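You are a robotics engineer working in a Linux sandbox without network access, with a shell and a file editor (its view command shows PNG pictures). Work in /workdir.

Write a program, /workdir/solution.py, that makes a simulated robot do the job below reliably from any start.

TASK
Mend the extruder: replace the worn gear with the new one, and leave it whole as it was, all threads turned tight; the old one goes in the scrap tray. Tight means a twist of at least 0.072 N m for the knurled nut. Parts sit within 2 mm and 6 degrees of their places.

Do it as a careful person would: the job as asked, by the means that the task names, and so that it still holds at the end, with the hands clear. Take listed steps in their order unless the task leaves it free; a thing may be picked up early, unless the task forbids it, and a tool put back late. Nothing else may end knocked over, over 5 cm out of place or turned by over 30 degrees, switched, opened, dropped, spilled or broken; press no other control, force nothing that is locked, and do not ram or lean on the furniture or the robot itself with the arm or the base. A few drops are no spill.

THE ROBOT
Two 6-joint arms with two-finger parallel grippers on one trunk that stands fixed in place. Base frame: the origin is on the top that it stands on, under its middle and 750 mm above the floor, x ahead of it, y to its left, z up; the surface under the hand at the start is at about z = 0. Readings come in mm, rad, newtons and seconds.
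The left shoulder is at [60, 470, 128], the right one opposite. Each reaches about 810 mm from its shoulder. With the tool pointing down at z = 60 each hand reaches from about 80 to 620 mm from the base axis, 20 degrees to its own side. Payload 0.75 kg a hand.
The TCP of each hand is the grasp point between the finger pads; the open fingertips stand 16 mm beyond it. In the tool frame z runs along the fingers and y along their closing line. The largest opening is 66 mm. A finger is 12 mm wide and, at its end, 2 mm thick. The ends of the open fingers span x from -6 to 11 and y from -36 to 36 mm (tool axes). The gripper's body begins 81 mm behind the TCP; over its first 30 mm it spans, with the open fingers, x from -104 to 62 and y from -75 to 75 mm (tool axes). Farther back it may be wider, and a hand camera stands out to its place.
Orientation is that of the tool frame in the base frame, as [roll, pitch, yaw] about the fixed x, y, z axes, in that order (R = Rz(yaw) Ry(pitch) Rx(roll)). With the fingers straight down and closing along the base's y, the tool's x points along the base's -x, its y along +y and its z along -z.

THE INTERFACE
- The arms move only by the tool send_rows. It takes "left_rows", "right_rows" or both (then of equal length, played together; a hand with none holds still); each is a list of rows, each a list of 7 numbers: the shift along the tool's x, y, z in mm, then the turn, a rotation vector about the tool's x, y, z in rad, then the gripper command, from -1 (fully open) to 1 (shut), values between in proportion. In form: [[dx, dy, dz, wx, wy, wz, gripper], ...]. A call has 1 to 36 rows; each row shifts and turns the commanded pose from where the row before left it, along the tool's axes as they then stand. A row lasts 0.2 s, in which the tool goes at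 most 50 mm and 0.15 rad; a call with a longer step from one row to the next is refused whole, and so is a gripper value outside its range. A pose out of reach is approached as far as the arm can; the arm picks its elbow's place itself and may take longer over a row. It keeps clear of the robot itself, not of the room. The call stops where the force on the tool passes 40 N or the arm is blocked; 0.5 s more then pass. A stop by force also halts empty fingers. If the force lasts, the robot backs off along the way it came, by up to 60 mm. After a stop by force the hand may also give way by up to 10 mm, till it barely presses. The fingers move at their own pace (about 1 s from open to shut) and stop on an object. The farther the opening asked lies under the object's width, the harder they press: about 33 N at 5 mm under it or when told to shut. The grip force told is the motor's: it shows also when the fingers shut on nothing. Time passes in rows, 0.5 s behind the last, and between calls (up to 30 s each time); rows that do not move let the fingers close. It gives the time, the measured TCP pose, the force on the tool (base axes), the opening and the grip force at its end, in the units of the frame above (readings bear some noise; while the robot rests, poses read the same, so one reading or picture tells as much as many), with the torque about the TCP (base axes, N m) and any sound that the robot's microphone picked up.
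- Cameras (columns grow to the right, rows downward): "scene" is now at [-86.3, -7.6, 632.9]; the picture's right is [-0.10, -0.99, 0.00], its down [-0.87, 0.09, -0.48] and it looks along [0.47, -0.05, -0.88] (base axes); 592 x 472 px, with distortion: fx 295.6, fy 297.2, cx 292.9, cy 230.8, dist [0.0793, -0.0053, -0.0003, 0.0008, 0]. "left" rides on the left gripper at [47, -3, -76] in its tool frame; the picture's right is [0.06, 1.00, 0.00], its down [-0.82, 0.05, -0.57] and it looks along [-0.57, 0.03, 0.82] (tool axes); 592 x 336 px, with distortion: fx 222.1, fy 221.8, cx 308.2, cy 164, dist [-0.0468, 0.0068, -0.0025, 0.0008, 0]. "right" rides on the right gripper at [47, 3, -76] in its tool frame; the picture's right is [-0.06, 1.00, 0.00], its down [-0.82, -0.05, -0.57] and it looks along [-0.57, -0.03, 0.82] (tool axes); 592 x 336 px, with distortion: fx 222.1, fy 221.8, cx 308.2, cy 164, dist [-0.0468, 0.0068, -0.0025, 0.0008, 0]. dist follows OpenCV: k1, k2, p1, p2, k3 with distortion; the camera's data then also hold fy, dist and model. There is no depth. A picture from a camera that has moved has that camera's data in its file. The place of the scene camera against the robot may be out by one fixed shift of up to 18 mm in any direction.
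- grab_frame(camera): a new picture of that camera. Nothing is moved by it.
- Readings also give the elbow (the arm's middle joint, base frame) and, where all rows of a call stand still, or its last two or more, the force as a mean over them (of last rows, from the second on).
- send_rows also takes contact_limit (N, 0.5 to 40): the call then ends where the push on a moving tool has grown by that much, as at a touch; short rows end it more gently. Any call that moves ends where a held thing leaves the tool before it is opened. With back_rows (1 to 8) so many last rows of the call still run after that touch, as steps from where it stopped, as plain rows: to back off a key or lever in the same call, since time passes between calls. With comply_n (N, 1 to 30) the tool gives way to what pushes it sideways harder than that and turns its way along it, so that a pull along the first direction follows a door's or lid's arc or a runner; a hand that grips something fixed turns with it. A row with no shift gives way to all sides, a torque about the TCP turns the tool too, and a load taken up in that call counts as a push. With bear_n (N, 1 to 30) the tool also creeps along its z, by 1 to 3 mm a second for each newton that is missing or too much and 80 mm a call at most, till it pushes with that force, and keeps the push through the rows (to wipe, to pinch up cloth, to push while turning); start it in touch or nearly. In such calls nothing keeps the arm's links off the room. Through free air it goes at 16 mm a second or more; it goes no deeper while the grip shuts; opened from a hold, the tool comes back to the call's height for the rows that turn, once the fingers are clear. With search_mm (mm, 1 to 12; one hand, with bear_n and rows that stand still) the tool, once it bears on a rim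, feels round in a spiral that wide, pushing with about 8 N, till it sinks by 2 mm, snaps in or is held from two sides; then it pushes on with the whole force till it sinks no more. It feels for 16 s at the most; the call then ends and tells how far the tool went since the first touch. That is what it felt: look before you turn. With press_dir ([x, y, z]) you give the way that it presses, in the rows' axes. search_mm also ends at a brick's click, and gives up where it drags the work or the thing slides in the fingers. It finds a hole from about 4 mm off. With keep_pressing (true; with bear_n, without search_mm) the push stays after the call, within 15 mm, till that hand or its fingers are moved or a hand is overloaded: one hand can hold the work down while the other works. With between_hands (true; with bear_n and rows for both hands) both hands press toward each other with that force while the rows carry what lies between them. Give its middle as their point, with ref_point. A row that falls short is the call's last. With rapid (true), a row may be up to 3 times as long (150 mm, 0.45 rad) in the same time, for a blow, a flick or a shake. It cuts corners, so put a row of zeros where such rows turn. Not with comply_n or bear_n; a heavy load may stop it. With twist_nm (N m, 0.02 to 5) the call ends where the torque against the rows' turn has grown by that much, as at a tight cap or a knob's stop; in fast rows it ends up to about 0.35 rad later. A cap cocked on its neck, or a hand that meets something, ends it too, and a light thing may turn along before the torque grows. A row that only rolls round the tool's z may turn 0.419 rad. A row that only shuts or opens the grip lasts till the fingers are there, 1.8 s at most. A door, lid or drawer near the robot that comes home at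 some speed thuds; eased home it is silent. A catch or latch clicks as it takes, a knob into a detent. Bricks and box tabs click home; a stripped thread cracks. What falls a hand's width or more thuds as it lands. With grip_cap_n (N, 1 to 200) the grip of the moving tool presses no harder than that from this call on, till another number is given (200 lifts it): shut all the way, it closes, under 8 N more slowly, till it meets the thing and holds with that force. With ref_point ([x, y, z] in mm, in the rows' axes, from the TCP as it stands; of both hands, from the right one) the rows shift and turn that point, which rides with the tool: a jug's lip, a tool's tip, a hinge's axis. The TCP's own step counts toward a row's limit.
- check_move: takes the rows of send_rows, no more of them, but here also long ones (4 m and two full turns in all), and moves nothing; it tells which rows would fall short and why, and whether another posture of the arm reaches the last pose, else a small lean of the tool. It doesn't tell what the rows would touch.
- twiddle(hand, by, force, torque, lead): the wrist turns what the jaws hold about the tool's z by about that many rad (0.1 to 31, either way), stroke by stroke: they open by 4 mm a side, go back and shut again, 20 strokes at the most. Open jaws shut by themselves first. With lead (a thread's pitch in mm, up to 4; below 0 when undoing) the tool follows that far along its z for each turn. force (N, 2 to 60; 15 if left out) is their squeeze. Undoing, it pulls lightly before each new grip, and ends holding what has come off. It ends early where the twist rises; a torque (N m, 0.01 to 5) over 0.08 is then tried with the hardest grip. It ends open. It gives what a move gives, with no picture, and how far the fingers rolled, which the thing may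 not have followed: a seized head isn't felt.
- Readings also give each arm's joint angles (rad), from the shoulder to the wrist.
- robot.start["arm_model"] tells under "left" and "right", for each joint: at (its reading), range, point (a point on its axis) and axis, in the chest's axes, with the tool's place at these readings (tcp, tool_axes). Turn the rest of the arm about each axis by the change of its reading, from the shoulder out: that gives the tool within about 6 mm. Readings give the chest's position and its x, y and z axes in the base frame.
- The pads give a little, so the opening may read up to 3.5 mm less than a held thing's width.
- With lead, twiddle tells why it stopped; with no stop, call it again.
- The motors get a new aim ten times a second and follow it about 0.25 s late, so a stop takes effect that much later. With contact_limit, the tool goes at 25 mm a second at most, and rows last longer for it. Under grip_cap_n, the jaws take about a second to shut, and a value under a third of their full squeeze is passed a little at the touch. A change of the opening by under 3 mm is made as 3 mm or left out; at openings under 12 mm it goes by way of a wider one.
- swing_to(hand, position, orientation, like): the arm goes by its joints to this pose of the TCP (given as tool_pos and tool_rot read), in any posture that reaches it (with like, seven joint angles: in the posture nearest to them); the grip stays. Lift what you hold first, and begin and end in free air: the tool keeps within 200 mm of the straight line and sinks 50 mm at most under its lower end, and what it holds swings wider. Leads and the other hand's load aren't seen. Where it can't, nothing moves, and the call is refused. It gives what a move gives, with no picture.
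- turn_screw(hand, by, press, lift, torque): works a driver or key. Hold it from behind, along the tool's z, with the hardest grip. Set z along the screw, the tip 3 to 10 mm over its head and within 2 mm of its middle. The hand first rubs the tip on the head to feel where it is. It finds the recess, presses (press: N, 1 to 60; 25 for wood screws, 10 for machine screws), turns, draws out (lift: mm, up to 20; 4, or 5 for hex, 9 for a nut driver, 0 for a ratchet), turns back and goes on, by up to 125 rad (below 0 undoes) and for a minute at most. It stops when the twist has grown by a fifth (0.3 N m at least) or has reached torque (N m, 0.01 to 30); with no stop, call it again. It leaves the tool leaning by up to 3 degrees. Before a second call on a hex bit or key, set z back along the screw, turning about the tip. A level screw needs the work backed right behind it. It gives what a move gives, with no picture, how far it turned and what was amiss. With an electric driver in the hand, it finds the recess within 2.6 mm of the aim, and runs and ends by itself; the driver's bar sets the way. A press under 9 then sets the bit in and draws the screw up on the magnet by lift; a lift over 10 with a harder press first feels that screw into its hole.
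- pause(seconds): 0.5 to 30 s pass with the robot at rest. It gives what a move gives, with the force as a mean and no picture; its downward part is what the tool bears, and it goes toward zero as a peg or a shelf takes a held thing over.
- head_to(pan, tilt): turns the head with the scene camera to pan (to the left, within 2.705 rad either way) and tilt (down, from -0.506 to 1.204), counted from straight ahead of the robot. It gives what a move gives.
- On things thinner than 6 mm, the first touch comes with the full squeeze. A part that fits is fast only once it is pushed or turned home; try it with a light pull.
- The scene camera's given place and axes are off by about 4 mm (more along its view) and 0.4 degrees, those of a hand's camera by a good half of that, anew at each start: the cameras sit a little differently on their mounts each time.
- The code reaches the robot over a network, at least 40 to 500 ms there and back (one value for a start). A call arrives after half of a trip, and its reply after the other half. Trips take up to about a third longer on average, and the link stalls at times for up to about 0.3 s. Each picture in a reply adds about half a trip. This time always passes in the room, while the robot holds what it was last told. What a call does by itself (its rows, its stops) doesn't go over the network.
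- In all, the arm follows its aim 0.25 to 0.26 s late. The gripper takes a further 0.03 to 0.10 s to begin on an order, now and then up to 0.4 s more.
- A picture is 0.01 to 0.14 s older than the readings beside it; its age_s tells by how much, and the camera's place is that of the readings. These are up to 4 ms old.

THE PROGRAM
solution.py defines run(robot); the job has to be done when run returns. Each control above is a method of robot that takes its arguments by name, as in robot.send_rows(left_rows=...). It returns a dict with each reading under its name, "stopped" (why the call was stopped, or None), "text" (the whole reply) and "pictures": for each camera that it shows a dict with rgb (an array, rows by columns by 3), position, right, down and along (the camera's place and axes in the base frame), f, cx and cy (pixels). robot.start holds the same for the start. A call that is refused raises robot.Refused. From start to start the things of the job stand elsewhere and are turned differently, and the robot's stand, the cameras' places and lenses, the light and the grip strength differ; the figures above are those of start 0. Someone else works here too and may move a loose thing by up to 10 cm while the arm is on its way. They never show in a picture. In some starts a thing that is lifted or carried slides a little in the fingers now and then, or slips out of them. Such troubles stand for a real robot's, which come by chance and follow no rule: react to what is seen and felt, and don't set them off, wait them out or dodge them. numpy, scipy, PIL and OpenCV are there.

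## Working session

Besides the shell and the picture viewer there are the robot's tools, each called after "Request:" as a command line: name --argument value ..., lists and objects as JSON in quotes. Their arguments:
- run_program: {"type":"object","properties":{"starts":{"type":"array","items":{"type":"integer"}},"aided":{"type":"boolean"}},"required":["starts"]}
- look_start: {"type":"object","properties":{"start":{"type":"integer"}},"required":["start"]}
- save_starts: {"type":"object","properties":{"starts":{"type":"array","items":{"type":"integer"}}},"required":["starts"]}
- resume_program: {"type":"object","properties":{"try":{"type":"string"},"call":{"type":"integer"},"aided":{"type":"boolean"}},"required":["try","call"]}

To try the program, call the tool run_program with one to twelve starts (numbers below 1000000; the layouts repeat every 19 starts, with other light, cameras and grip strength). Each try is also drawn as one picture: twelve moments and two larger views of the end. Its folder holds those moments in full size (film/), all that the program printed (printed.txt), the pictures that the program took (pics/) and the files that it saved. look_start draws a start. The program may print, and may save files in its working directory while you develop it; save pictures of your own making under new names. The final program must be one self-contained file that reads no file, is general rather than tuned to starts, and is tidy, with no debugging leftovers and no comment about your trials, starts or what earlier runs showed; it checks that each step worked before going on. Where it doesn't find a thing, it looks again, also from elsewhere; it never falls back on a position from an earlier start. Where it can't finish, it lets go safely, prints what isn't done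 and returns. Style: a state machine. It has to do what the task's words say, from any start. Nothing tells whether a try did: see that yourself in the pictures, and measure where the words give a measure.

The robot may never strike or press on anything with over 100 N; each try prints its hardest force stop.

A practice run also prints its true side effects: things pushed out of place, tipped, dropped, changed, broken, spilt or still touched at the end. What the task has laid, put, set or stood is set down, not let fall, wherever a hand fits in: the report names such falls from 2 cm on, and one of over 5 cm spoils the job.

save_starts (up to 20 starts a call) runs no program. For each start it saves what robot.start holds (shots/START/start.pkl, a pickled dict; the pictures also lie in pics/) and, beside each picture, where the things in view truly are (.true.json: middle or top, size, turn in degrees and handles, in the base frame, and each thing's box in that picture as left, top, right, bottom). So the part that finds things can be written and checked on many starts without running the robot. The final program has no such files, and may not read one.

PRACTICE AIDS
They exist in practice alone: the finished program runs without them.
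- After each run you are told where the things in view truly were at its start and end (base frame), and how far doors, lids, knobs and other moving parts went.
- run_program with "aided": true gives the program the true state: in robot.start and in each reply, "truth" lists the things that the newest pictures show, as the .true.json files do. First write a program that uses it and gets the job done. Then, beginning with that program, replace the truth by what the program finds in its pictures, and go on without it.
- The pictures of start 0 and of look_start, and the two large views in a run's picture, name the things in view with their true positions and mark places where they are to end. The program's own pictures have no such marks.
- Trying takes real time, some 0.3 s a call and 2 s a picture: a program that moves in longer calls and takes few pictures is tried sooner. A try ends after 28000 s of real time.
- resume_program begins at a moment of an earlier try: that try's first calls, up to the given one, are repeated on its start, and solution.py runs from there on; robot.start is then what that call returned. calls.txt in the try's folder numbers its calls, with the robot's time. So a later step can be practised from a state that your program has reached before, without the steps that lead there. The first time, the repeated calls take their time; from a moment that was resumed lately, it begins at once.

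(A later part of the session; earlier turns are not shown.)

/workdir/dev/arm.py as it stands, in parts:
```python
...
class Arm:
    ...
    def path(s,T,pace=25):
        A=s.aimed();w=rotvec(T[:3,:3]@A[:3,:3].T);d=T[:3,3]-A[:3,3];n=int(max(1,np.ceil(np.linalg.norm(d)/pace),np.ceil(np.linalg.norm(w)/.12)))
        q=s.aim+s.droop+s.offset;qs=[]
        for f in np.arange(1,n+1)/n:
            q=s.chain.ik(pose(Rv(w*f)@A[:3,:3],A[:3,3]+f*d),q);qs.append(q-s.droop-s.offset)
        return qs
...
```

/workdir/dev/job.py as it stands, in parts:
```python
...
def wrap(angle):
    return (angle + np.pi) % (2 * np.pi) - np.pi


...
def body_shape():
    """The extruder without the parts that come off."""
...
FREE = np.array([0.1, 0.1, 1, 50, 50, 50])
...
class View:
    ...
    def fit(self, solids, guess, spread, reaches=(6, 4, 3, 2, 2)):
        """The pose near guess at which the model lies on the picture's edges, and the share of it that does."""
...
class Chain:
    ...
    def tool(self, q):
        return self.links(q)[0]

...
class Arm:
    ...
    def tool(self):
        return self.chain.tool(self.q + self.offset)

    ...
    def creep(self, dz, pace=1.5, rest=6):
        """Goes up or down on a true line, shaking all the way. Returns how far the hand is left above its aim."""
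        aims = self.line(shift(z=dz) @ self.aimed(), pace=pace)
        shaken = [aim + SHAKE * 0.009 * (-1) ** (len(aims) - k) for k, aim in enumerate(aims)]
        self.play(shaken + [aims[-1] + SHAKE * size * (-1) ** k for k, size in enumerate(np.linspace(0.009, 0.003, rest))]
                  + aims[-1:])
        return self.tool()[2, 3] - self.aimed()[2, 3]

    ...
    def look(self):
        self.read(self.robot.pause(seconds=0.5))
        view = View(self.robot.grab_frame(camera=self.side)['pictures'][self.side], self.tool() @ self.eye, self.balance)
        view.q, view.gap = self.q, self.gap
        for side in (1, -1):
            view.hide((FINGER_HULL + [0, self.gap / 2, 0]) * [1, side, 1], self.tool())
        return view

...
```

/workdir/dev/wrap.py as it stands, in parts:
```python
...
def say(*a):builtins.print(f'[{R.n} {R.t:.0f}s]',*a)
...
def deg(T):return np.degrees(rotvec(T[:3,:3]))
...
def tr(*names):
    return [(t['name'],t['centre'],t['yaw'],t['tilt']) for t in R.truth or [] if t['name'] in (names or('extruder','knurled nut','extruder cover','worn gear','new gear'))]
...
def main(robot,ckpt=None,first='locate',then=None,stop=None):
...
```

```bash
cd /workdir; cat src/d_arm.py
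```

```text
# ---------------------------------------------------------------- the arms

JOINTS = [0, 1, 3, 4, 5, 6]                         # the six that move, among the seven readings
SHAKE = np.array([1, 1.4, -1, 0.6, 0.7, 1])         # in proportion to each joint's friction band
WRIST_RANGE = 2.95
REACH = 560                                         # from the shoulder's axis, with the fingers down
MAST = np.array([15, 0])
GRIP_FORCE = 25
CRUISE = 135                                        # a TCP height at which a held part clears the extruder

# A finger's outline as its hand's camera sees it, from the root over the tip; y counts from the pad.
FINGER = np.array([[17.87, 24.7, -34.5], [8.6, 0.23, 16], [-1.37, -0.1, 15.07], [-27.15, 7.1, -54.2]])
FINGER_HULL = np.array([[9.5, -1, 18], [-4, -1, 18], [-31, -1, -60], [20, -1, -55], [9.5, 3, 18], [20, 40, -55]])

# The gripper's body is a cross of rail, bracket and camera: its corners in the tool frame.
BODY = np.array([[-104, -20, -81], [-104, 20, -81], [-30, 75, -81], [30, 75, -81], [62, 20, -65], [62, -20, -65],
                 [30, -75, -81], [-30, -75, -81]])


def hand(p, heading):
    """The tool pointing down at p, with its camera looking along the heading."""
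    return pose(turn([0, 0, heading]) @ np.diag([-1.0, 1, -1]), p)


class Chain:
    """The kinematics of an arm."""

    def __init__(self, model, chest):
        self.zero = np.array(model['at'])[JOINTS]
        self.points = np.array(model['point'])[JOINTS] + chest
        self.axes = unit(np.array(model['axis'])[JOINTS])
        self.home = pose(turn(rotvec(np.array(model['tool_axes']).T)), np.array(model['tcp']) + chest)

    def links(self, q):
        T, points, axes = np.eye(4), [], []
        for point, axis, R in zip(self.points, self.axes, turn(self.axes * (q - self.zero)[:, None])):
            points.append(app(T, point))
            axes.append(T[:3, :3] @ axis)
            T = T @ pose(R, point - R @ point)
        return T @ self.home, np.array(points), np.array(axes)

    def tool(self, q):
        return self.links(q)[0]

    def solve(self, target, q):
        for _ in range(40):
            T, points, axes = self.links(q)
            error = np.r_[target[:3, 3] - T[:3, 3], 200 * rotvec(target[:3, :3] @ T[:3, :3].T)]
            if np.abs(error).max() < 1e-3:
                return q
            J = np.c_[np.cross(axes, T[:3, 3] - points), 200 * axes].T
            step = np.linalg.solve(J.T @ J + np.eye(6), J.T @ error)
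            q = q + step * min(1, 0.5 / np.abs(step).max())
        raise Trouble('a pose is out of reach')


class Arm:
    """An arm with its hand and camera.

    The true joint angles are the readings plus offset, which a survey finds. The joints come to
    rest droop away from their aim, and they stick: fine moves are therefore made with a shake.
    """

    def __init__(self, robot, side):
        self.robot, self.side = robot, side
        self.sign = 1 if side == 'left' else -1
        self.chain = Chain(robot.start['arm_model'][side], robot.start['chest position'])
        self.shoulder = self.chain.points[0]
        self.posts = {'mast': (MAST, 32, np.inf), 'foot': (self.shoulder, 80, np.inf)}
        self.offset, self.droop = np.zeros(6), np.zeros(6)
        mount = turn(np.radians([-26.89, -28.51, 90.23]))
        if side == 'left':
            mount = np.diag([1, -1, 1]) @ mount @ np.diag([-1, 1, 1])
        self.eye = pose(mount, [47, -2.8 * self.sign, -76.1])
        self.balance, self.surveyed = None, False
        self.command, self.part, self.hold = -1.0, None, None
        self.read(robot.start)
        self.aim = self.q.copy()

    def read(self, reply):
        def value(name):
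            return reply[f'{self.side}_{name}']

        reading = pose(Rotation.from_euler('xyz', value('tool_rot')).as_matrix(), value('tool_pos'))
        self.q = self.chain.solve(reading, np.array(value('joint angles'))[JOINTS])
        self.gap, self.force, self.moment = value('finger_gap'), np.array(value('contact_force')), value('moment')[2]

    def tool(self):
        return self.chain.tool(self.q + self.offset)

    def aimed(self):
        return self.chain.tool(self.aim + self.droop + self.offset)

    # ---- room

    def bearing(self, p):
        return np.arctan2(p[1] - self.shoulder[1], p[0] - self.shoulder[0])

    def unwound(self, T):
        """The tool's heading, counted on from the one at which the wrist is in the middle of its range."""
        middle = self.bearing(T[:3, 3])
        return middle + wrap(yaw_of(T) - middle)

    def reaches(self, p):
        return 170 < apart(p, self.shoulder) < REACH

    def room(self, T):
        """How far the gripper's body stays from the back row and from the posts, and the wrist from its stops."""
        corners = app(T, BODY)
        back = (BACK_ROW + 0.58 * np.maximum(corners[:, 2] - 85, 0) - corners[:, 0]).min()
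        outline = np.float32(corners[:, :2])
        posts = [-cv2.pointPolygonTest(outline, (float(post[0]), float(post[1])), True) - radius
                 for post, radius, height in self.posts.values() if corners[:, 2].min() < height]
        wrist = 300 * (WRIST_RANGE - abs(self.unwound(T) - self.bearing(T[:3, 3])))
        return min(back, wrist, *posts)

    def best(self, poses):
        """Of some tool poses the one with ample room that takes the least turning."""
        now = self.unwound(self.aimed())
        return max(poses, key=lambda T: min(self.room(T), 35) - 2 * abs(self.unwound(T) - now))

    def facing(self, p):
        """The tool pointing down at p, in the best heading."""
        return self.best([hand(p, heading) for heading in np.arange(24) * np.pi / 12])

    def sweep(self, p):
        """The lowest heading and the length of the longest stroke at p that has room."""
        middle = self.bearing(p)
        headings = middle + np.arange(-11, 12) * np.pi / 12.5
        rooms = np.array([min(self.room(hand(p, heading)), 25) for heading in headings])
        first, steps = max(((first, steps) for steps in range(6, 14) for first in range(len(headings) - steps)),
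                           key=lambda s: rooms[s[0]:s[0] + s[1] + 1].min() + 1.5 * s[1] - 0.1 * abs(s[0] + s[1] / 2 - 11))
        return headings[first], headings[first + steps] - headings[first]

    # ---- moves

    def send(self, rows, **options):
        rows = [[float(value) for value in row] for row in rows]
        reply = self.robot.send_rows(**{f'{self.side}_rows': rows}, **options)
        self.read(reply)
        self.command = rows[-1][6]
        if reply['stopped']:
            self.aim = self.q - self.droop
        return reply['stopped']

    def play(self, aims):
        """Goes through these joint aims, a row for each."""
        for first in range(0, len(aims), 36):
            poses = [self.chain.tool(aim) for aim in (self.aim, *aims[first:first + 36])]
            steps = [inv(a) @ b for a, b in zip(poses, poses[1:])]
            self.aim = aims[first:first + 36][-1]
            stopped = self.send([[*step[:3, 3], *rotvec(step[:3, :3]), self.command] for step in steps])
            if self.part and stopped:
                self.read(self.robot.pause(seconds=1))
            if self.part and self.gap < self.part.width - 7:
                raise Slipped(f'the {self.part.name} has slipped out')
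            if stopped:
                raise Trouble(f'the {self.side} arm was stopped: {stopped}')

    def poses(self, start, target, pace):
        """Tool poses on the straight way, with the heading turned the way that the wrist can go."""
        a, b = self.unwound(start), self.unwound(target)
        lean = turn([0, 0, -a]) @ start[:3, :3]
        tip = rotvec(turn([0, 0, -b]) @ target[:3, :3] @ lean.T)
        way = target[:3, 3] - start[:3, 3]
        count = int(np.ceil(max(np.linalg.norm(way) / pace, np.hypot(b - a, np.linalg.norm(tip)) / 0.13, 1)))
        return [pose(turn([0, 0, a + f * (b - a)]) @ turn(f * tip) @ lean, start[:3, 3] + f * way)
                for f in np.arange(1, count + 1) / count]

    def line(self, *targets, pace=30):
        """The joint aims that lead straight to each target in turn."""
        start, q, aims = self.aimed(), self.aim + self.droop + self.offset, []
        for target in targets:
            for T in self.poses(start, target, pace):
                q = self.chain.solve(T, q)
                aims.append(q - self.droop - self.offset)
            start = target
        return aims

    def route(self, target):
        """The joint aims that lead to the target over everything on the bench."""
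        start = self.aimed()
        if apart(start[:3, 3], target[:3, 3]) < 15 and abs(self.unwound(start) - self.unwound(target)) < 0.2:
            return self.line(target)
        up, over = (shift(z=max(CRUISE - T[2, 3], 0)) @ T for T in (start, target))
        hub = np.array([170, 230 * self.sign, CRUISE + 20])
        ways = [[up, over], [up, hand(hub, yaw_of(up)), hand(hub, yaw_of(over)), over]]

        def room(way):
            return min(10, *(self.room(T) for a, b in zip(way, way[1:]) for T in self.poses(a, b, 30)))

        return self.line(*max(ways, key=room), target)

    def go(self, *targets, pace=30):
        self.play(self.line(*targets, pace=pace))

    def travel(self, target):
        self.play(self.route(target))

    def rise(self, z):
        T = self.aimed()
        self.go(shift(z=max(z - T[2, 3], 0)) @ T, pace=15)

    @staticmethod
    def calmed(aim, rows=12):
        """Aims that shake the joints less and less, so that they come to rest in the middle of their friction."""
        return [aim + SHAKE * size * (-1) ** k for k, size in enumerate(np.linspace(0.013, 0.003, rows))] + [aim]

    def settle(self, target, within=0.5, pace=10):
        """Brings the fingertips to within so many mm of the target, as a rule."""
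        for attempt in range(8):
            aims = self.line(target, pace=pace)
            self.play(aims + self.calmed(aims[-1]))
            self.droop += (self.q - self.aim - self.droop) * (0.6 if attempt else 1)
            error = app(self.tool(), [0, 0, 14]) - app(target, [0, 0, 14])
            if np.hypot(*error[:2]) < within * (1 + attempt / 8) and abs(error[2]) < 2 * within:
                return
        if np.linalg.norm(error) > 3:
            raise Trouble(f'the {self.side} hand does not get to its place')

    def creep(self, dz, pace=1.5, rest=6):
        """Goes up or down on a true line, shaking all the way. Returns how far the hand is left above its aim."""
        aims = self.line(shift(z=dz) @ self.aimed(), pace=pace)
        shaken = [aim + SHAKE * 0.009 * (-1) ** (len(aims) - k) for k, aim in enumerate(aims)]
        self.play(shaken + [aims[-1] + SHAKE * size * (-1) ** k for k, size in enumerate(np.linspace(0.009, 0.003, rest))]
                  + aims[-1:])
        return self.tool()[2, 3] - self.aimed()[2, 3]

    def roll(self, angle, dz=0.0, pace=0.4, before=(), **options):
        """Turns the tool about its axis, clockwise from above, and shifts it up by dz. True if that was stopped."""
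        count = int(np.ceil(abs(angle) / pace))
        rows = [[0, 0, 0, 0, 0, 0, command] for command in before]
        command = before[-1] if before else self.command
        rows += [[0, 0, -dz, 0, 0, 0, command]] * bool(dz) + [[0, 0, 0, 0, 0, angle / count, command]] * count
        goal = self.chain.tool(self.aim) @ upright([0, 0, -dz], angle)
        self.aim = self.chain.solve(goal, self.aim + [0, 0, 0, 0, 0, angle])
        return self.send(rows, **options)

    # ---- fingers

    @staticmethod
    def opening(gap):
        return float(np.clip(1 - gap / 33, -1, 1))

    def open(self, gap):
        self.part = None
        self.send([[0, 0, 0, 0, 0, 0, self.opening(gap)]])

    def shut(self, width, force=GRIP_FORCE):
        self.send([[0, 0, 0, 0, 0, 0, 1]], grip_cap_n=force)
        if self.gap > width + 0.5:
            self.read(self.robot.pause(seconds=1))
        if not width - 4.5 < self.gap < width + 2:
            raise Trouble(f'the fingers shut to {self.gap:.1f} mm, not {width:.0f} mm')

    # ---- camera

    def look(self):
        self.read(self.robot.pause(seconds=0.5))
        view = View(self.robot.grab_frame(camera=self.side)['pictures'][self.side], self.tool() @ self.eye, self.balance)
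        view.q, view.gap = self.q, self.gap
        for side in (1, -1):
            view.hide((FINGER_HULL + [0, self.gap / 2, 0]) * [1, side, 1], self.tool())
        return view

    def fit_eye(self, views):
        """Finds how the camera sits on the hand from the fingers' outlines."""
        def outline(gap):
            spans = np.linspace(0.35, 0.96, 30), np.linspace(0.25, 0.75, 8), np.linspace(0.03, 0.85, 40)
            edges = [((a + f[:, None] * (b - a) + [0, gap / 2, 0]) * [1, side, 1],
                      np.tile(unit(b - a) * [side, 1, side], (len(f), 1)))
                     for side in (1, -1) for a, b, f in zip(FINGER, FINGER[1:], spans)]
            return (np.vstack(column) for column in zip(*edges))

        def pixels(view, P, x):
            return view.project(P, view.camera @ inv(nudged(self.eye, x, np.zeros(3))))

        x = np.zeros(6)
        for reach in (12, 10, 8, 6, 4, 3, 2, 2):
            sets, weights = [], []
            for view in views:
                P, along = outline(view.gap)
                at = pixels(view, P, x)
                normals = unit(pixels(view, P + 0.1 * along, x) - at)[:, ::-1] * [1, -1]
                seen, strength = view.edges_near(at, normals, np.tile(TINTS['dark'], (len(P), 1)), reach)
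                sets.append((view, P, seen, normals))
                weights.append((strength > 0.9) * 0.45 / len(views))

            def residuals(x):
                return np.concatenate([((pixels(view, P, x) - seen) * n).sum(1) for view, P, seen, n in sets])

            x = robust_fit(residuals, x, np.concatenate(weights), np.array([0.005] * 3 + [3, 3, 2.5]), reach)
        self.eye = nudged(self.eye, x, np.zeros(3))

    def fit_offsets(self, sightings, top, yaw):
        """Finds the joints' offsets from (view, pose) pairs of one thing that stands at this yaw. Returns its pose."""
        seen = [(view.q, inv(view.camera) @ T) for view, T in sightings]

        def unknowns(x):
            return upright(x[6:9], x[9]), nudged(self.eye, x[10:], np.zeros(3))

        def residuals(x):
            T, eye = unknowns(x)
            errors = [inv(M) @ inv(self.chain.tool(q + x[:6]) @ eye) @ T for q, M in seen]
            misfit = [np.r_[(app(D, top) - top) / [0.3, 0.3, 0.5], rotvec(D[:3, :3]) / 0.004] for D in errors]
            return np.r_[np.ravel(misfit), x[:6] / np.radians([2, 0.7, 0.7, 4, 4, 4]), x[8] / 1.5,
                         wrap(x[9] - yaw) / 0.01, x[10:13] / 0.002, x[13:] / 0.25]

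        last = sightings[-1][1]
        start = np.r_[self.offset, last[:2, 3], 0, yaw_of(last), np.zeros(6)]
        result = least_squares(residuals, start, x_scale='jac', loss='soft_l1')
        if np.median(np.abs(result.fun)) > 1.5:
            raise Trouble(f'the views of the {self.side} hand do not agree')
        self.offset, self.surveyed = result.x[:6], True
        T, self.eye = unknowns(result.x)
        return T
```

```bash
cd /workdir; cat src/e_job.py; cat dev/wrap.py; cat dev/dbg.py; cat dev/build.sh; cat solution.py
```

```text
# ---------------------------------------------------------------- the job

GOOD_FIT = 0.65
HOLD_SPREAD = np.array([0.004, 0.04, 0.004, 3, 0.4, 2])     # how a part may lie in the fingers, in the tool's axes


class Part:
    """A part that comes off. Its frame is under its middle; the TCP takes it grip above that."""

    def __init__(self, name, shape, width, grip, seat, tip, yaws):
        self.name, self.shape, self.width, self.grip = name, shape, width, grip
        self.seat, self.tip = np.array(seat), tip       # its place on the extruder, and the top of what it goes over
        self.yaws = yaws                                # headings, in the extruder's frame, in which the fingers fit
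        self.mounted = False
        self.lift = 0.0                                 # how far it is above its seat while mounted
        self.pose = None                                # where it was last seen while loose

    @property
    def is_round(self):
        return self.width < 20


class Job:
    def __init__(self, robot):
        self.robot = robot
        self.right, self.left = Arm(robot, 'right'), Arm(robot, 'left')
        any_way, between_posts = np.arange(24) * np.pi / 12, np.radians([45, 225])
        self.nuts = [Part('knurled nut', nut_shape, 18, 18.7, [*stud, NUT_SEAT], STUD_TIP, any_way) for stud in STUDS]
        self.cover = Part('cover', cover_shape, 42, 17.7, [0, 0, COVER_SEAT], STUD_TIP, np.arange(4) * np.pi / 2)
        self.worn = Part('worn gear', worn_gear_shape, 18, 26, [0, 0, GEAR_SEAT], SHAFT_TIP, between_posts)
        self.new = Part('new gear', new_gear_shape, 18, 26, [0, 0, GEAR_SEAT], SHAFT_TIP, between_posts)
        self.parts = [*self.nuts, self.cover, self.worn, self.new]
        for part in self.parts[:4]:
            part.mounted = True
        self.frame = self.scrap = None
        self.table = 0.0
        self.scene_error = np.zeros(3)
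        self.scrapped, self.tight = False, set()

    # ---- looking

    def scene(self):
        picture = self.robot.grab_frame(camera='scene')['pictures']['scene']
        axes = turn(rotvec(np.array([picture['right'], picture['down'], picture['along']]).T))
        return View(picture, pose(axes, picture['position'] - self.scene_error))

    def extruder_shape(self):
        return body_shape() + [solid for part in self.parts if part.mounted
                               for solid in part.shape(*(part.seat + [0, 0, part.lift]))]

    def set_frame(self, T):
        top = app(T, [0, 0, 80])
        self.frame = upright(top - [0, 0, 80], yaw_of(T))
        self.right.posts['extruder'] = self.left.posts['extruder'] = (top, 40, 112)

    def find_in_scene(self, shape, z, smallest, largest):
        view = self.scene()
        fits = [view.find(shape, [upright(p, yaw) for yaw in np.arange(36) * np.pi / 18], 25, LEVEL)
                for p in view.patches('red', z, smallest, largest)]
        T, share = max(fits, key=lambda fit: fit[1], default=(None, 0))
        if share < 0.55:
            raise Trouble('a thing does not show in the scene picture')
        return T

    def survey(self, arm, shape, guess, height):
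        """Looks at a thing from many sides, which sets the arm's offsets and its camera's place. Returns its pose."""
        top, T, views, sightings = np.array([0, 0, height]), guess, [], []
        low, span = arm.sweep(app(guess, top + [0, 0, 60]))
        for share, ahead, aside, up in ((0.5, -20, 0, 85), (0.5, 0, 0, 55), (0.25, -10, 35, 60), (0, 0, 0, 55),
                                        (0.25, -10, -35, 60), (0.5, -45, 0, 65), (0.75, 0, 20, 55), (1, -10, 0, 55)):
            heading = low + share * span
            target = hand(app(T, top) + turn([0, 0, heading]) @ [ahead, aside, up + max(70 - height, 0)], heading)
            if views and arm.room(target) < 10:
                continue
            arm.travel(target)
            views.append(arm.look())
            seen, fit = views[-1].find(shape, [T], 15, FREE) if sightings else (T, 0)
            if fit < GOOD_FIT:
                seen, fit = views[-1].find(shape, [T @ upright([0, 0, 0], a) for a in np.arange(-3, 4) * 0.1], 70, FREE)
            if fit > GOOD_FIT:
                T = seen
                sightings.append((views[-1], seen))
        if len(sightings) < 5:
            raise Trouble(f'the {arm.side} hand gets too few good views')
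        arm.balance = np.median([view.balance for view in views], 0)
        arm.fit_eye(views)
        return arm.fit_offsets(sightings, top, yaw_of(guess))

    def measure_hold(self, arm, view):
        """Sees how the part lies in the fingers, and hides it from other fits in this view."""
        tool, axes = arm.tool(), np.abs(arm.hold[:3, :3].T).round()
        spread = np.r_[axes @ HOLD_SPREAD[:3], axes @ HOLD_SPREAD[3:]]
        T, share = view.fit(arm.part.shape(), tool @ arm.hold, spread)
        if share < 0.5:
            raise Trouble(f'the {arm.part.name} does not show in the fingers')
        arm.hold = inv(tool) @ T
        view.hide(arm.part.shape()[0].corners * [1.1, 1.1, 1], T)

    def inspect(self, over):
        """Looks at the extruder from the tool pose over(), which depends on where the extruder stands."""
        arm = self.right
        for _ in range(3):
            arm.travel(over())
            view = arm.look()
            if arm.part:
                self.measure_hold(arm, view)
            guess = upright([*self.frame[:2, 3], self.table], yaw_of(self.frame))
            T, share = view.find(self.extruder_shape(), [guess], 12, LEVEL)
            if share < GOOD_FIT:
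                raise Trouble('the extruder is not where it was')
            self.set_frame(T)
            if apart(T[:3, 3], guess[:3, 3]) < 5:
                return view
        raise Trouble('the extruder does not stay put')

    def spot(self, arm, part):
        """Looks at a loose part from close by, and notes its pose."""
        for _ in range(3):
            guess = part.pose
            arm.travel(arm.facing(guess[:3, 3] + [0, 0, part.grip + 35]))
            part.pose, share = arm.look().find(part.shape(), [guess], 30, STANDING)
            if share < GOOD_FIT:
                raise Trouble(f'the {part.name} is not where it was')
            if apart(part.pose[:3, 3], guess[:3, 3]) < 6:
                return
        raise Trouble(f'the {part.name} does not stay put')

    def free_place(self, part, near, arms):
        """A bare place for the part, close to near, at which these arms have room."""
        grid, room, on_tray = (a[::4, ::4] for a in self.scene().free_room())
        grid[..., 2] = self.table + TRAY_FLOOR * on_tray
        usable = (room > part.width / 2 + 18) & (grid[..., 0] > 10)
        cost = np.linalg.norm(grid[..., :2] - near[:2], axis=2) - np.minimum(room, 50) + 100 * on_tray * (len(arms) == 1)
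        others = [other.pose[:3, 3] for other in self.parts if other is not part and other.pose is not None]
        for need in (25, 10):
            for p in grid[usable][np.argsort(cost[usable])]:
                if all(apart(p, other) > 60 for other in others) and all(
                        arm.reaches(p) and arm.room(arm.facing(p + [0, 0, part.grip])) > need for arm in arms):
                    return p
        raise Trouble(f'there is no free place for the {part.name}')

    # ---- handling

    def at_seat(self, part, yaw, up=0.0):
        """The tool pose that holds the part so far above its seat."""
        return hand(app(self.frame, part.seat + [0, 0, part.grip + up]), yaw_of(self.frame) + yaw)

    def best_yaw(self, part):
        return yaw_of(self.right.best([self.at_seat(part, yaw) for yaw in part.yaws])) - yaw_of(self.frame)

    def take(self, arm, part, T):
        """Shuts the fingers on the part, whose pose is T."""
        arm.shut(part.width)
        tool = arm.tool()
        yaw = yaw_of(tool) if part.is_round else yaw_of(tool) + np.round(wrap(yaw_of(T) - yaw_of(tool)) / (np.pi / 2)) * np.pi / 2
        arm.part, arm.hold = part, inv(tool) @ upright(T[:3, 3], yaw)
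        arm.hold[1, 3] = 0

    def pick_up(self, arm, part):
        arm.open(part.width + 18)
        self.spot(arm, part)
        p = part.pose[:3, 3] + [0, 0, part.grip]
        target = arm.facing(p) if part.is_round else arm.best([hand(p, yaw_of(part.pose) + yaw) for yaw in part.yaws])
        target = target @ shift(x=-1.5)
        arm.go(shift(z=30) @ target)
        arm.settle(shift(z=4) @ target, 1.5)
        arm.settle(target, 0.8)
        self.take(arm, part, part.pose)
        arm.rise(target[2, 3] + 25)
        part.pose = None

    def put_down(self, arm, p):
        """Stands the held part at p."""
        part = arm.part
        heading = yaw_of(arm.facing(p + [0, 0, part.grip]))
        yaw = heading + yaw_of(hand([0, 0, 0], 0) @ arm.hold)
        arm.travel(upright(p + [0, 0, 30], yaw) @ inv(arm.hold))
        self.measure_hold(arm, arm.look())
        arm.settle(upright(p + [0, 0, 6], yaw) @ inv(arm.hold), 1.5)
        depth = 9
        for _ in range(4):
            if arm.creep(-depth, 2.5) > 1.6:
                break
            depth = 3
        T = arm.tool() @ arm.hold
        part.pose = upright([*T[:2, 3], p[2]], yaw_of(T))
        arm.open(part.width + 16)
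        arm.rise(p[2] + part.grip + 35)

    def stand_back(self, arm):
        arm.travel(hand([190, 340 * arm.sign, 200], arm.bearing([190, 340 * arm.sign])))

    def draw_off(self, part):
        """Lifts the part in the fingers straight off the extruder."""
        arm = self.right
        part.mounted, part.lift = False, 0.0
        arm.creep(part.tip + 5 - app(inv(self.frame) @ arm.aimed() @ arm.hold, [0, 0, 0])[2], 2, 0)
        arm.rise(CRUISE)

    def comes_free(self):
        """Whether the part in the fingers follows a light pull."""
        arm = self.right
        if arm.creep(4) > -2:
            return True
        arm.creep(-4)
        return False

    def slide_on(self, part, yaw, rest):
        """Lowers the held part over its shaft or studs until it is rest above its seat, and lets go."""
        arm = self.right

        def over(z):
            return self.frame @ upright([*part.seat[:2], z], yaw) @ inv(arm.hold)

        def height():
            return app(inv(self.frame) @ arm.tool() @ arm.hold, [0, 0, 0])[2]

        for miss in ((0, 0), (0, 0), (1, 0), (-1, 0), (0, 1), (0, -1)):
            self.inspect(lambda: over(STUD_TIP + 28))
            arm.settle(over(STUD_TIP + 6), 1.5)
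            arm.settle(over(part.tip + 2.5) @ shift(*miss), 0.35)
            arm.creep(-7.5, 0.75)
            if height() > part.tip - 2.5:
                arm.creep(0, rest=14)
            if height() < part.tip - 2.5:
                break
            arm.creep(8, 2, 0)
        else:
            raise Trouble(f'the {part.name} does not go on')
        end = part.seat[2] + rest
        while height() > end + 1:
            aim = height() - arm.tool()[2, 3] + arm.aimed()[2, 3]
            if height() - aim > 5:
                raise Trouble(f'the {part.name} sticks on its way down')
            arm.creep(max(min(end - 1.5 - aim, -1), -7))
        arm.open(part.width + 10)
        part.mounted, part.lift = True, rest
        arm.creep(12, 3, 0)
        arm.rise(CRUISE - 10)

    # ---- states

    def locate(self):
        for arm in (self.right, self.left):
            T = arm.aimed()
            arm.go(hand([min(T[0, 3] - 50, 230), T[1, 3], max(T[2, 3], 200)], yaw_of(T)))
            self.stand_back(arm)
        self.set_frame(self.find_in_scene(self.extruder_shape(), 80, 500, 3500))
        return self.measure

    def measure(self):
        guess = self.frame
        self.set_frame(self.survey(self.right, self.extruder_shape(), guess, 80))
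        self.table = self.frame[2, 3]
        self.scene_error += (guess - self.frame)[:3, 3] * [1, 1, 0]
        return self.take_off_nut

    def take_off_nut(self):
        arm, nut = self.right, next((nut for nut in self.nuts if nut.mounted), None)
        if nut is None:
            return self.take_off_cover
        place = self.free_place(nut, self.frame[:3, 3], [arm])
        low, span = arm.sweep(self.at_seat(nut, 0)[:3, 3])
        yaw = low - yaw_of(self.frame)
        arm.open(28)
        self.inspect(lambda: self.at_seat(nut, yaw, 28))
        arm.settle(self.at_seat(nut, yaw, nut.lift + 3), 1)
        arm.settle(self.at_seat(nut, yaw, nut.lift))
        rise = THREAD_PITCH * span / (2 * np.pi)
        for stroke in range(int(2 * THREAD_LENGTH / rise)):
            arm.roll(-span, before=[1], grip_cap_n=GRIP_FORCE)
            step = min(rise, THREAD_LENGTH - nut.lift)
            nut.lift += step
            if (stroke + 1) * rise > THREAD_LENGTH + 0.5 and self.comes_free():
                break
            arm.roll(span, step, before=[arm.opening(28)])
        else:
            raise Trouble('the nut does not come off')
        self.take(arm, nut, arm.tool() @ inv(hand([0, 0, nut.grip], 0)))
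        self.draw_off(nut)
        self.put_down(arm, place)
        return self.take_off_nut

    def take_off(self, part, place):
        arm, yaw = self.right, self.best_yaw(part)
        arm.open(part.width + 12)
        self.inspect(lambda: self.at_seat(part, yaw, 45))
        target = self.at_seat(part, yaw) @ shift(x=-1.5)
        arm.settle(shift(z=part.tip - part.seat[2]) @ target, 1.5)
        arm.settle(target, 0.6, 5)
        self.take(arm, part, self.frame @ shift(*part.seat))
        if not self.comes_free():
            raise Trouble(f'the {part.name} does not come off')
        self.draw_off(part)
        self.put_down(arm, place)

    def take_off_cover(self):
        self.right.rise(CRUISE)
        self.take_off(self.cover, self.free_place(self.cover, self.frame[:3, 3], [self.right]))
        return self.take_off_gear

    def take_off_gear(self):
        self.stand_back(self.right)
        self.take_off(self.worn, self.free_place(self.worn, np.array([190, 0]), [self.right, self.left]))
        return self.scrap_gear

    def scrap_gear(self):
        arm = self.left
        self.stand_back(self.right)
        self.scrap = self.survey(arm, SCRAP_SHAPE, self.find_in_scene(SCRAP_SHAPE, 15, 5000, 14000), 20)
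        self.pick_up(arm, self.worn)
        self.put_down(arm, app(self.scrap, [0, 0, TRAY_FLOOR]))
        self.scrapped = True
        self.stand_back(arm)
        return self.fit_gear

    def put_on(self, part, rest=0.0):
        arm = self.right
        self.pick_up(arm, part)
        in_hand = yaw_of(hand([0, 0, 0], 0) @ arm.hold)
        self.slide_on(part, self.best_yaw(part) + in_hand if part.is_round else 0.0, rest)

    def fit_gear(self):
        view = self.scene()
        self.new.pose = upright(max((p for p in view.patches('brass', 20, 50, 600) if apart(p, self.frame[:3, 3]) > 90 and p[0] < 270),
                                    key=lambda p: -abs(p[1] - 50)) + [0, 0, TRAY_FLOOR])
        self.put_on(self.new)
        return self.fit_cover

    def fit_cover(self):
        self.put_on(self.cover)
        return self.fit_nut

    def fit_nut(self):
        nut = next((nut for nut in self.nuts if not nut.mounted), None)
        self.put_on(nut, THREAD_LENGTH)
        return None

    def work(self, state):
        while state:
            state = state()


def run(robot):
    job = Job(robot)
    job.work(job.locate)
"""Dev harness: logs what job.py does, checkpoints its state before each state, and can resume."""
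import sys,pickle,os,time,traceback,builtins;sys.path.insert(0,'/workdir/dev')
import job
from job import *
np.set_printoptions(precision=2,suppress=True,linewidth=220)
class Counting:
    def __init__(s,robot,n=0):s._r=robot;s.n=n;s.t=robot.start['time'];s.start=robot.start;s.Refused=robot.Refused;s.truth=None;s.last=None
    def __getattr__(s,k):
        f=getattr(s._r,k)
        def g(**kw):
            s.n+=1;r=f(**kw);s.t=r.get('time',s.t)
            if r.get('truth'):s.truth=r['truth']
            if 'time' in r:s.last=r
            if r.get('stopped'):say('STOPPED',r['stopped'])
            if r.get('sound'):say('SOUND',r['sound'])
            return r
        return g
R=None;LOG=[]
def say(*a):builtins.print(f'[{R.n} {R.t:.0f}s]',*a)
def hook(cls,name,after):
    f=getattr(cls,name)
    def g(s,*a,**k):
        n=R.n;r=f(s,*a,**k);after(s,a,k,r,R.n-n);return r
    g.__name__=name;setattr(cls,name,g)
def deg(T):return np.degrees(rotvec(T[:3,:3]))
def install():
    def onfit(v,a,k,r,n):
        if not hasattr(v,'id'):v.id=len(LOG);LOG.append(dict(picture=v.picture,camera=v.camera,balance=v.balance,hidden=v.hidden,n=R.n,fits=[],truth=R.truth,q=getattr(v,'q',None),gap=getattr(v,'gap',None)))
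        LOG[v.id]['fits'].append((a[0],a[1],a[2],r[0],r[1]))
    hook(View,'fit',onfit)
    def onfind(v,a,k,r,n):
        c=[0,0,max(s.z1 for s in a[0])-10];say(' find v%s'%getattr(v,'id','-'),round(r[1],2),'at',r[0][:3,3],round(np.degrees(yaw_of(r[0])),1),'moved',app(r[0],c)-app(a[1][0],c))
    hook(View,'find',onfind)
    hook(Arm,'settle',lambda s,a,k,r,n:say(' settle',n,app(s.tool(),[0,0,14])-app(a[0],[0,0,14]),np.degrees(rotvec(s.tool()[:3,:3]@a[0][:3,:3].T))))
    hook(Arm,'creep',lambda s,a,k,r,n:say(' creep',round(a[0],1),'lag',(s.tool()-s.aimed())[:3,3],'z',round(s.tool()[2,3],1),'F',s.force))
    hook(Arm,'shut',lambda s,a,k,r,n:say(' shut',s.gap))
    hook(Arm,'fit_offsets',lambda s,a,k,r,n:say(' offsets',np.degrees(s.offset),'eye',s.eye[:3,3],'T',r[:3,3],round(np.degrees(yaw_of(r)),1)))
    hook(Job,'measure_hold',lambda s,a,k,r,n:say(' hold v%d'%a[1].id,round(max(f[4] for f in LOG[a[1].id]['fits']),2),a[0].hold[:3,3],deg(hand([0,0,0],0)@a[0].hold)))
    hook(Job,'free_place',lambda s,a,k,r,n:say(' place',r))
def dump(j,name):
    r=j.robot;j.robot=j.right.robot=j.left.robot=None;pickle.dump(j,open(name,'wb'));j.robot=j.right.robot=j.left.robot=r
def tr(*names):
    return [(t['name'],t['centre'],t['yaw'],t['tilt']) for t in R.truth or [] if t['name'] in (names or('extruder','knurled nut','extruder cover','worn gear','new gear'))]
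def start(robot,ckpt=None):
    global R
    R=Counting(robot,int(ckpt.split('ck_')[1].split('_')[0]) if ckpt else 0);install()
    if not ckpt:return Job(R)
    j=pickle.load(open('/workdir/runs/'+ckpt,'rb'));j.robot=j.right.robot=j.left.robot=R;return j
STATES=[]
def main(robot,ckpt=None,first='locate',then=None,stop=None):
    j=start(robot,ckpt)
    try:
        state=getattr(j,first) if first else None
        while state:
            dump(j,f'ck_{R.n}_{state.__name__}.pkl');say('STATE',state.__name__,tr())
            if state.__name__==stop:break
            state=j.step(state) if hasattr(j,'step') else state()
        dump(j,f'ck_{R.n}_end.pkl')
        if then:then(j)
    except Exception:
        say(traceback.format_exc());dump(j,f'ck_{R.n}_crash.pkl')
    finally:
        pickle.dump(LOG,open('log.pkl','wb'))
import sys,pickle,json,glob;sys.path.insert(0,'/workdir/dev')
from job import *
np.set_printoptions(precision=2,suppress=True,linewidth=200)
def zoom(pic,x,y,w,h,k,gam=0.7):
    im=cv2.cvtColor(pic['rgb'],cv2.COLOR_RGB2BGR)
    im=cv2.warpAffine(im,np.array([[k,0,-x*k],[0,k,-y*k]],float),(int(w*k),int(h*k)),flags=cv2.INTER_CUBIC)
    return (255*(im/255.)**gam).astype(np.uint8)
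def sheet(ims,n,path='/workdir/tmp/a.png'):
    ims=list(ims)
    while len(ims)%n:ims.append(ims[0]*0)
    cv2.imwrite(path,np.vstack([np.hstack(ims[i:i+n]) for i in range(0,len(ims),n)]))
def tag(im,t):
    cv2.putText(im,str(t),(4,14),0,.5,(0,255,255),1,cv2.LINE_AA);return im
def draw(v,solids,T,size=150,k=3,label=''):
    c=v.project([0,0,max(s.z1 for s in solids)*.7],T);o=np.int32(c-size/2);im=zoom(v.picture,*o,size,size,k)
    P,uv,nv,ti,w=v.borders(solids,T)
    if len(P):
        q,s=v.edges_near(uv,nv,ti,2)
        for u,z,ww in zip(uv,q,s):
            cv2.circle(im,tuple(np.int32((u-o)*k*16)),16,(255,255,0) if ww>0 and np.linalg.norm(u-z)<.8 else (255,0,255),-1,cv2.LINE_AA,4)
    return tag(im,label)
def campose(pic): return pose(Rotation.from_matrix(np.array([pic['right'],pic['down'],pic['along']]).T).as_matrix(),pic['position'])
def truth(s):
    T={}
    for f in sorted(glob.glob(f'/workdir/shots/{s}/pics/*.true.json')):
        J=json.load(open(f));J=J if isinstance(J,list) else J.get('things',J)
        for t in J:T.setdefault(t['name'],t)
    return T
cd /workdir/src; cat [a-z]_*.py > ../dev/job.py
import sys;sys.path.insert(0,'/workdir/dev')
import wrap
def run(robot): wrap.main(robot)
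```

```bash
cd /workdir; cat runs/011_start0/printed.txt | tail -70; ls runs/011_start0 runs/011_start0/film; tail -30 runs/011_start0/calls.txt | cut -c1-250
```

```text
[0 0s] STATE locate []
[5 8s]  find v0 0.88 at [ 176.09 -226.78    0.31] -91.1 moved [ 2.61 -9.01  0.31]
[5 8s] STATE measure [('extruder', [163.0, -225.0, 46.0], -91.0, 0), ('extruder cover', [163.0, -225.0, 77.0], -91.0, 0), ('new gear', [226.0, 12.0, 13.0], -88.0, 0), ('knurled nut', [148.0, -209.0, 89.0], -91.0, 0), ('knurled nut', [178.0, -240.0, 89.0], -91.0, 0)]
[8 12s]  find v1 0.97 at [ 140.8  -234.35    2.15] -88.2 moved [-27.8   -7.38   1.5 ]
[11 15s]  find v2 0.98 at [ 144.82 -235.48    0.52] -88.5 moved [ 4.36 -0.47 -1.67]
[14 19s]  find v3 0.98 at [ 147.55 -236.01    0.51] -88.8 moved [ 2.88  0.66 -0.04]
[17 23s]  find v4 0.96 at [ 146.54 -232.84    1.48] -88.9 moved [-0.47  1.9   0.94]
[20 27s]  find v5 0.95 at [ 141.81 -232.12    0.46] -88.5 moved [-4.97  0.28 -0.99]
[23 31s]  find v6 0.94 at [ 142.14 -235.     -2.21] -88.5 moved [-0.51 -2.28 -2.6 ]
[26 35s]  find v7 0.94 at [ 147.06 -236.5    -1.29] -88.7 moved [ 4.31 -1.39  0.97]
[29 39s]  find v8 0.97 at [ 147.42 -235.43    1.55] -88.9 moved [0.88 0.11 2.8 ]
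[29 39s]  offsets [ 1.36  0.88 -0.11 -5.17 -2.48  5.53] eye [ 46.05   1.22 -76.56] T [ 172.74 -228.51   -0.81] -91.2
[29 39s] STATE take_off_nut [('extruder', [163.0, -225.0, 46.0], -91.0, 0), ('extruder cover', [163.0, -225.0, 77.0], -91.0, 0), ('new gear', [226.0, 12.0, 13.0], -88.0, 0), ('knurled nut', [148.0, -209.0, 89.0], -91.0, 0), ('knurled nut', [178.0, -240.0, 89.0], -91.0, 0)]
[30 39s]  place [  52.   -186.     -0.81]
[34 49s]  find v9 0.92 at [ 172.99 -228.81   -0.75] -91.2 moved [ 0.08 -0.04  0.06]
[37 60s]  settle 3 [-1.18  0.2  -0.44] [0.03 0.02 0.06]
[38 64s]  settle 1 [0.45 0.06 0.17] [ 0.12 -0.03 -0.01]
[64 143s]  creep 4 lag [-0.4  -1.76 -2.05] z 106.8 F [ 1.5  0.7 -1.5]
[65 145s]  creep -4 lag [ 0.18 -0.83 -0.32] z 104.5 F [0.9 0.8 1.9]
[68 154s]  creep 4 lag [-1.31 -0.73 -1.29] z 107.5 F [-0.1  0.1 -1.4]
[69 155s]  shut 16.3
[70 156s]  creep 5.1 lag [-1.79 -2.58 -4.73] z 109.2 F [ 0.   0.2 -1.7]
[74 161s]  hold v10 1.0 [-0.61  0.14 19.19] [-0.16  0.59 -0.  ]
[77 172s]  settle 3 [-0.19  0.56 -0.01] [-0.17 -0.04 -0.07]
[78 175s]  creep -9 lag [-0.73  1.75  3.6 ] z 19.0 F [-1.   1.   4.4]
[80 177s] STATE take_off_nut [('extruder', [164.0, -225.0, 46.0], -91.0, 0), ('extruder cover', [164.0, -225.0, 77.0], -91.0, 0), ('new gear', [226.0, 12.0, 13.0], -88.0, 0), ('knurled nut', [148.0, -209.0, 89.0], -91.0, 0), ('knurled nut', [43.0, -181.0, 7.0], 20.0, 0)]
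[81 177s]  place [ 132.   -106.     -0.81]
[85 186s]  find v11 0.93 at [ 173.46 -229.22   -0.97] -91.4 moved [ 1.07 -0.44 -0.16]
[87 194s]  settle 2 [ 0.98 -0.16 -0.18] [ 0.03  0.07 -0.06]
[88 197s]  settle 1 [0.12 0.09 0.93] [ 0.03  0.04 -0.02]
[114 278s]  creep 4 lag [-1.81  0.53 -1.6 ] z 107.7 F [-1.2  0.4 -1.7]
[115 279s]  shut 16.3
[116 280s]  creep 4.5 lag [-1.4  -2.54 -3.31] z 110.5 F [-0.2 -0.4 -2.3]
[120 285s]  hold v12 1.0 [ 0.18  0.21 20.22] [-0.07  0.61 -0.  ]
[123 296s]  settle 3 [ 0.81 -0.57 -1.19] [-0.24  0.07  0.03]
[124 299s]  creep -9 lag [0.29 1.95 3.73] z 19.4 F [-0.8 -0.8  0.4]
[126 301s] STATE take_off_nut [('extruder', [163.0, -225.0, 46.0], -92.0, 0), ('extruder cover', [163.0, -225.0, 77.0], -92.0, 0), ('new gear', [226.0, 12.0, 13.0], -88.0, 0), ('knurled nut', [124.0, -102.0, 7.0], 126.0, 0), ('knurled nut', [43.0, -181.0, 7.0], 20.0, 0)]
[126 301s] STATE take_off_cover [('extruder', [163.0, -225.0, 46.0], -92.0, 0), ('extruder cover', [163.0, -225.0, 77.0], -92.0, 0), ('new gear', [226.0, 12.0, 13.0], -88.0, 0), ('knurled nut', [124.0, -102.0, 7.0], 126.0, 0), ('knurled nut', [43.0, -181.0, 7.0], 20.0, 0)]
[128 303s]  place [  52.   -266.     -0.81]
[132 308s]  find v13 0.95 at [ 173.06 -228.68   -0.59] -92.6 moved [-0.71  0.04  0.23]
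[134 315s]  settle 2 [-0.32 -0.48 -1.59] [-0.33  0.17 -0.17]
[138 330s]  settle 4 [-0.45  0.42 -0.02] [-0.08  0.01  0.02]
[139 331s]  shut 41.3
[140 334s]  creep 4 lag [-0.26  0.09 -0.5 ] z 93.8 F [ 1.5  1.8 -2. ]
[141 336s]  creep 19.3 lag [-1.61 -1.09 -0.17] z 113.4 F [-0.8 -1.7 -1.1]
[145 343s]  hold v14 0.88 [ 1.48  0.16 18.59] [   1.96   -0.04 -179.94]
[147 351s]  settle 2 [-1.4   0.16 -0.72] [-0.07 -0.12 -0.04]
[148 354s]  creep -9 lag [-0.38  3.07  4.09] z 18.4 F [-1.4 -3.4 16.2]
[150 356s] STATE take_off_gear [('extruder', [163.0, -225.0, 46.0], -92.0, 0), ('extruder cover', [42.0, -260.0, 5.0], 15.0, 0), ('knurled nut', [124.0, -102.0, 7.0], 126.0, 0), ('knurled nut', [43.0, -181.0, 7.0], 20.0, 0)]
[152 362s]  place [140.    -2.    -0.81]
[156 368s]  find v15 0.95 at [ 172.88 -229.13   -0.2 ] -92.7 moved [-0.18  0.17  0.62]
[158 376s]  settle 2 [-0.47 -0.63 -0.03] [-0.01  0.07 -0.05]
[165 401s]  settle 7 [ 0.04 -0.35 -0.29] [-0.06  0.04  0.13]
[166 402s]  shut 17.0
[167 405s]  creep 4 lag [-1.52 -2.56 -4.08] z 79.6 F [-0.5  1.2 -6.7]
[168 407s]  creep -4 lag [-1.55 -2.12 -0.12] z 79.5 F [-2.  -3.7  2.9]
[168 407s] Traceback (most recent call last):
  File "/workdir/dev/wrap.py", line 57, in main
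    state=j.step(state) if hasattr(j,'step') else state()
                                                  ~~~~~^^
  File "/workdir/dev/job.py", line 1034, in take_off_gear
    self.take_off(self.worn, self.free_place(self.worn, np.array([190, 0]), [self.right, self.left]))
    ~~~~~~~~~~~~~^^^^^^^^^^^^^^^^^^^^^^^^^^^^^^^^^^^^^^^^^^^^^^^^^^^^^^^^^^^^^^^^^^^^^^^^^^^^^^^^^^^^
  File "/workdir/dev/job.py", line 1023, in take_off
    raise Trouble(f'the {part.name} does not come off')
job.Trouble: the worn gear does not come off

runs/011_start0:
calls.txt
ck_0_locate.pkl
ck_126_take_off_cover.pkl
ck_126_take_off_nut.pkl
ck_150_take_off_gear.pkl
ck_168_crash.pkl
ck_29_take_off_nut.pkl
ck_5_measure.pkl
ck_80_take_off_nut.pkl
film
film.png
log.pkl
pics
printed.txt
solution.py

runs/011_start0/film:
00_0s.png
01_19s.png
02_40s.png
03_67s.png
04_91s.png
05_116s.png
06_151s.png
07_190s.png
08_238s.png
09_300s.png
10_355s.png
11_407s.png
139 331.0 s send_rows
140 333.7 s send_rows
141 336.5 s send_rows
142 337.8 s send_rows
143 342.2 s send_rows
144 343.3 s pause
145 343.4 s grab_frame
146 347.4 s send_rows
147 350.8 s send_rows
148 353.7 s send_rows
149 354.9 s send_rows
150 356.2 s send_rows
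151 361.9 s send_rows
152 362.0 s grab_frame
153 363.7 s send_rows
154 367.2 s send_rows
155 368.3 s pause
156 368.4 s grab_frame
157 372.2 s send_rows
158 375.7 s send_rows
159 380.1 s send_rows
160 383.6 s send_rows
161 387.0 s send_rows
162 390.4 s send_rows
163 394.0 s send_rows
164 397.4 s send_rows
165 400.9 s send_rows
166 402.1 s send_rows
167 404.7 s send_rows
168 407.4 s send_rows
```

```bash
cd /workdir; cat > solution.py <<'E'
import sys;sys.path.insert(0,'/workdir/dev')
import wrap
from wrap import *
def probe(j):
    a=j.right
    say('start',a.tool()[:3,3],a.force,a.moment,a.gap)
    for k in range(7):
        a.creep(2,1,6)
        v=a.look();j.robot.grab_frame(camera='scene')
        T,sh=v.fit(body_shape(),j.frame,FREE)
        say(k,'z',a.tool()[2,3],'F',a.force,'gap',a.gap,'ext',T[:3,3],deg(T),round(sh,2),tr('extruder','worn gear'))
        if a.force[2]<-22:break
def run(robot): wrap.main(robot,ckpt='011_start0/ck_168_crash.pkl',first=None,then=probe)
E
```

```text
(no output)
```

Request:
resume_program --try "011_start0" --call 168 --aided true

```text
start 0: the program crashed; ended at 407 s after 0 calls; force stops 0; side effects: ex gear worn is still touched; picture: runs/012_start0/film.png
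truly, at the start (base frame, mm): extruder middle [163.0, -225.0, 46.0], turned -91.0 degrees; extruder cover middle [163.0, -225.0, 77.0], turned -91.0 degrees; new gear middle [226.0, 12.0, 13.0], turned -88.0 degrees; knurled nut middle [148.0, -209.0, 89.0], turned -91.0 degrees; knurled nut middle [178.0, -240.0, 89.0], turned -91.0 degrees; scrap top [205.0, 134.0, 4.0], turned -99.0 degrees; leaflet middle [376.0, -265.0, 169.0], turned -90.0 degrees; soldering iron middle [325.0, -490.0, 39.0], turned -90.0 degrees; cell charger test button middle [330.0, 390.0, 25.0], slid to -0.0 (shut 0.0, open 3.0); cell charger middle [400.0, 390.0, 17.0], turned -90.0 degrees; iron rest middle [300.0, -490.0, 24.0], turned -90.0 degrees; soldering iron cord middle [306.0, -428.0, 6.0]; reflow hot plate start button middle [252.0, 525.0, 28.0], slid to -0.0 (shut 0.0, open 3.0); rough bracket middle [220.0, 470.0, 21.0], turned -90.0 degrees; tip cleaner middle [440.0, -600.0, 20.0], turned -90.0 degrees; bench power supply volts dial middle [399.0, 222.0, 75.0], turned to 0.0 degrees (shut 0.0, open 180.0)
truly, at the end (base frame, mm): extruder middle [161.0, -227.0, 46.0], turned -93.0 degrees; extruder cover middle [42.0, -260.0, 5.0], turned 15.0 degrees; new gear middle [226.0, 12.0, 13.0], turned -88.0 degrees; knurled nut middle [124.0, -102.0, 7.0], turned 126.0 degrees; knurled nut middle [43.0, -181.0, 7.0], turned 20.0 degrees; worn gear middle [161.0, -227.0, 63.0], turned -92.0 degrees; scrap top [205.0, 134.0, 4.0], turned -99.0 degrees; pasted board middle [225.0, 350.0, 6.0], turned -86.0 degrees; battery cell middle [220.0, 275.0, 9.0], turned 0.0 degrees; spares tray middle [228.0, -43.0, 5.0], turned -88.0 degrees; battery cell middle [210.0, 240.0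, 9.0], turned 0.0 degrees; cell charger test button middle [330.0, 390.0, 25.0], slid to -0.0 (shut 0.0, open 3.0); leaflet middle [376.0, -265.0, 169.0], turned -90.0 degrees; rough bracket middle [220.0, 470.0, 21.0], turned -90.0 degrees; test fan middle [319.0, 190.0, 42.0], turned to 0.0 degrees (shut 0.0, open 360.0); soldering iron cord middle [306.0, -428.0, 6.0]
truly, parts that move: cell charger test button slides from 0 (shut) to 3 (open) mm: -0 at the start, -0 to -0 on the way, -0 at the end; reflow hot plate start button slides from 0 (shut) to 3 (open) mm: -0 at the start, -0 to -0 on the way, -0 at the end; bench power supply volts dial turns from 0 (shut) to 180 (open) degrees: 0 at the start, 0 to 0 on the way, 0 at the end; bench power supply power switch turns from -7 (shut) to 7 (open) degrees: -7 at the start, -7 to -7 on the way, -7 at the end; test fan turns from 0 (shut) to 360 (open) degrees: 0 at the start, 0 to 0 on the way, 0 at the end
Traceback (most recent call last):
  File "solution.py", line 13, in run
    def run(robot): wrap.main(robot,ckpt='011_start0/ck_168_crash.pkl',first=None,then=probe)
                    ^^^^^^^^^
AttributeError: 'function' object has no attribute 'main'
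```

```bash
cd /workdir; sed -i 's/^import wrap$/import wrap as W/; s/wrap\.main/W.main/' solution.py; cat solution.py | head -4
```

```text
import sys;sys.path.insert(0,'/workdir/dev')
import wrap as W
from wrap import *
def probe(j):
```

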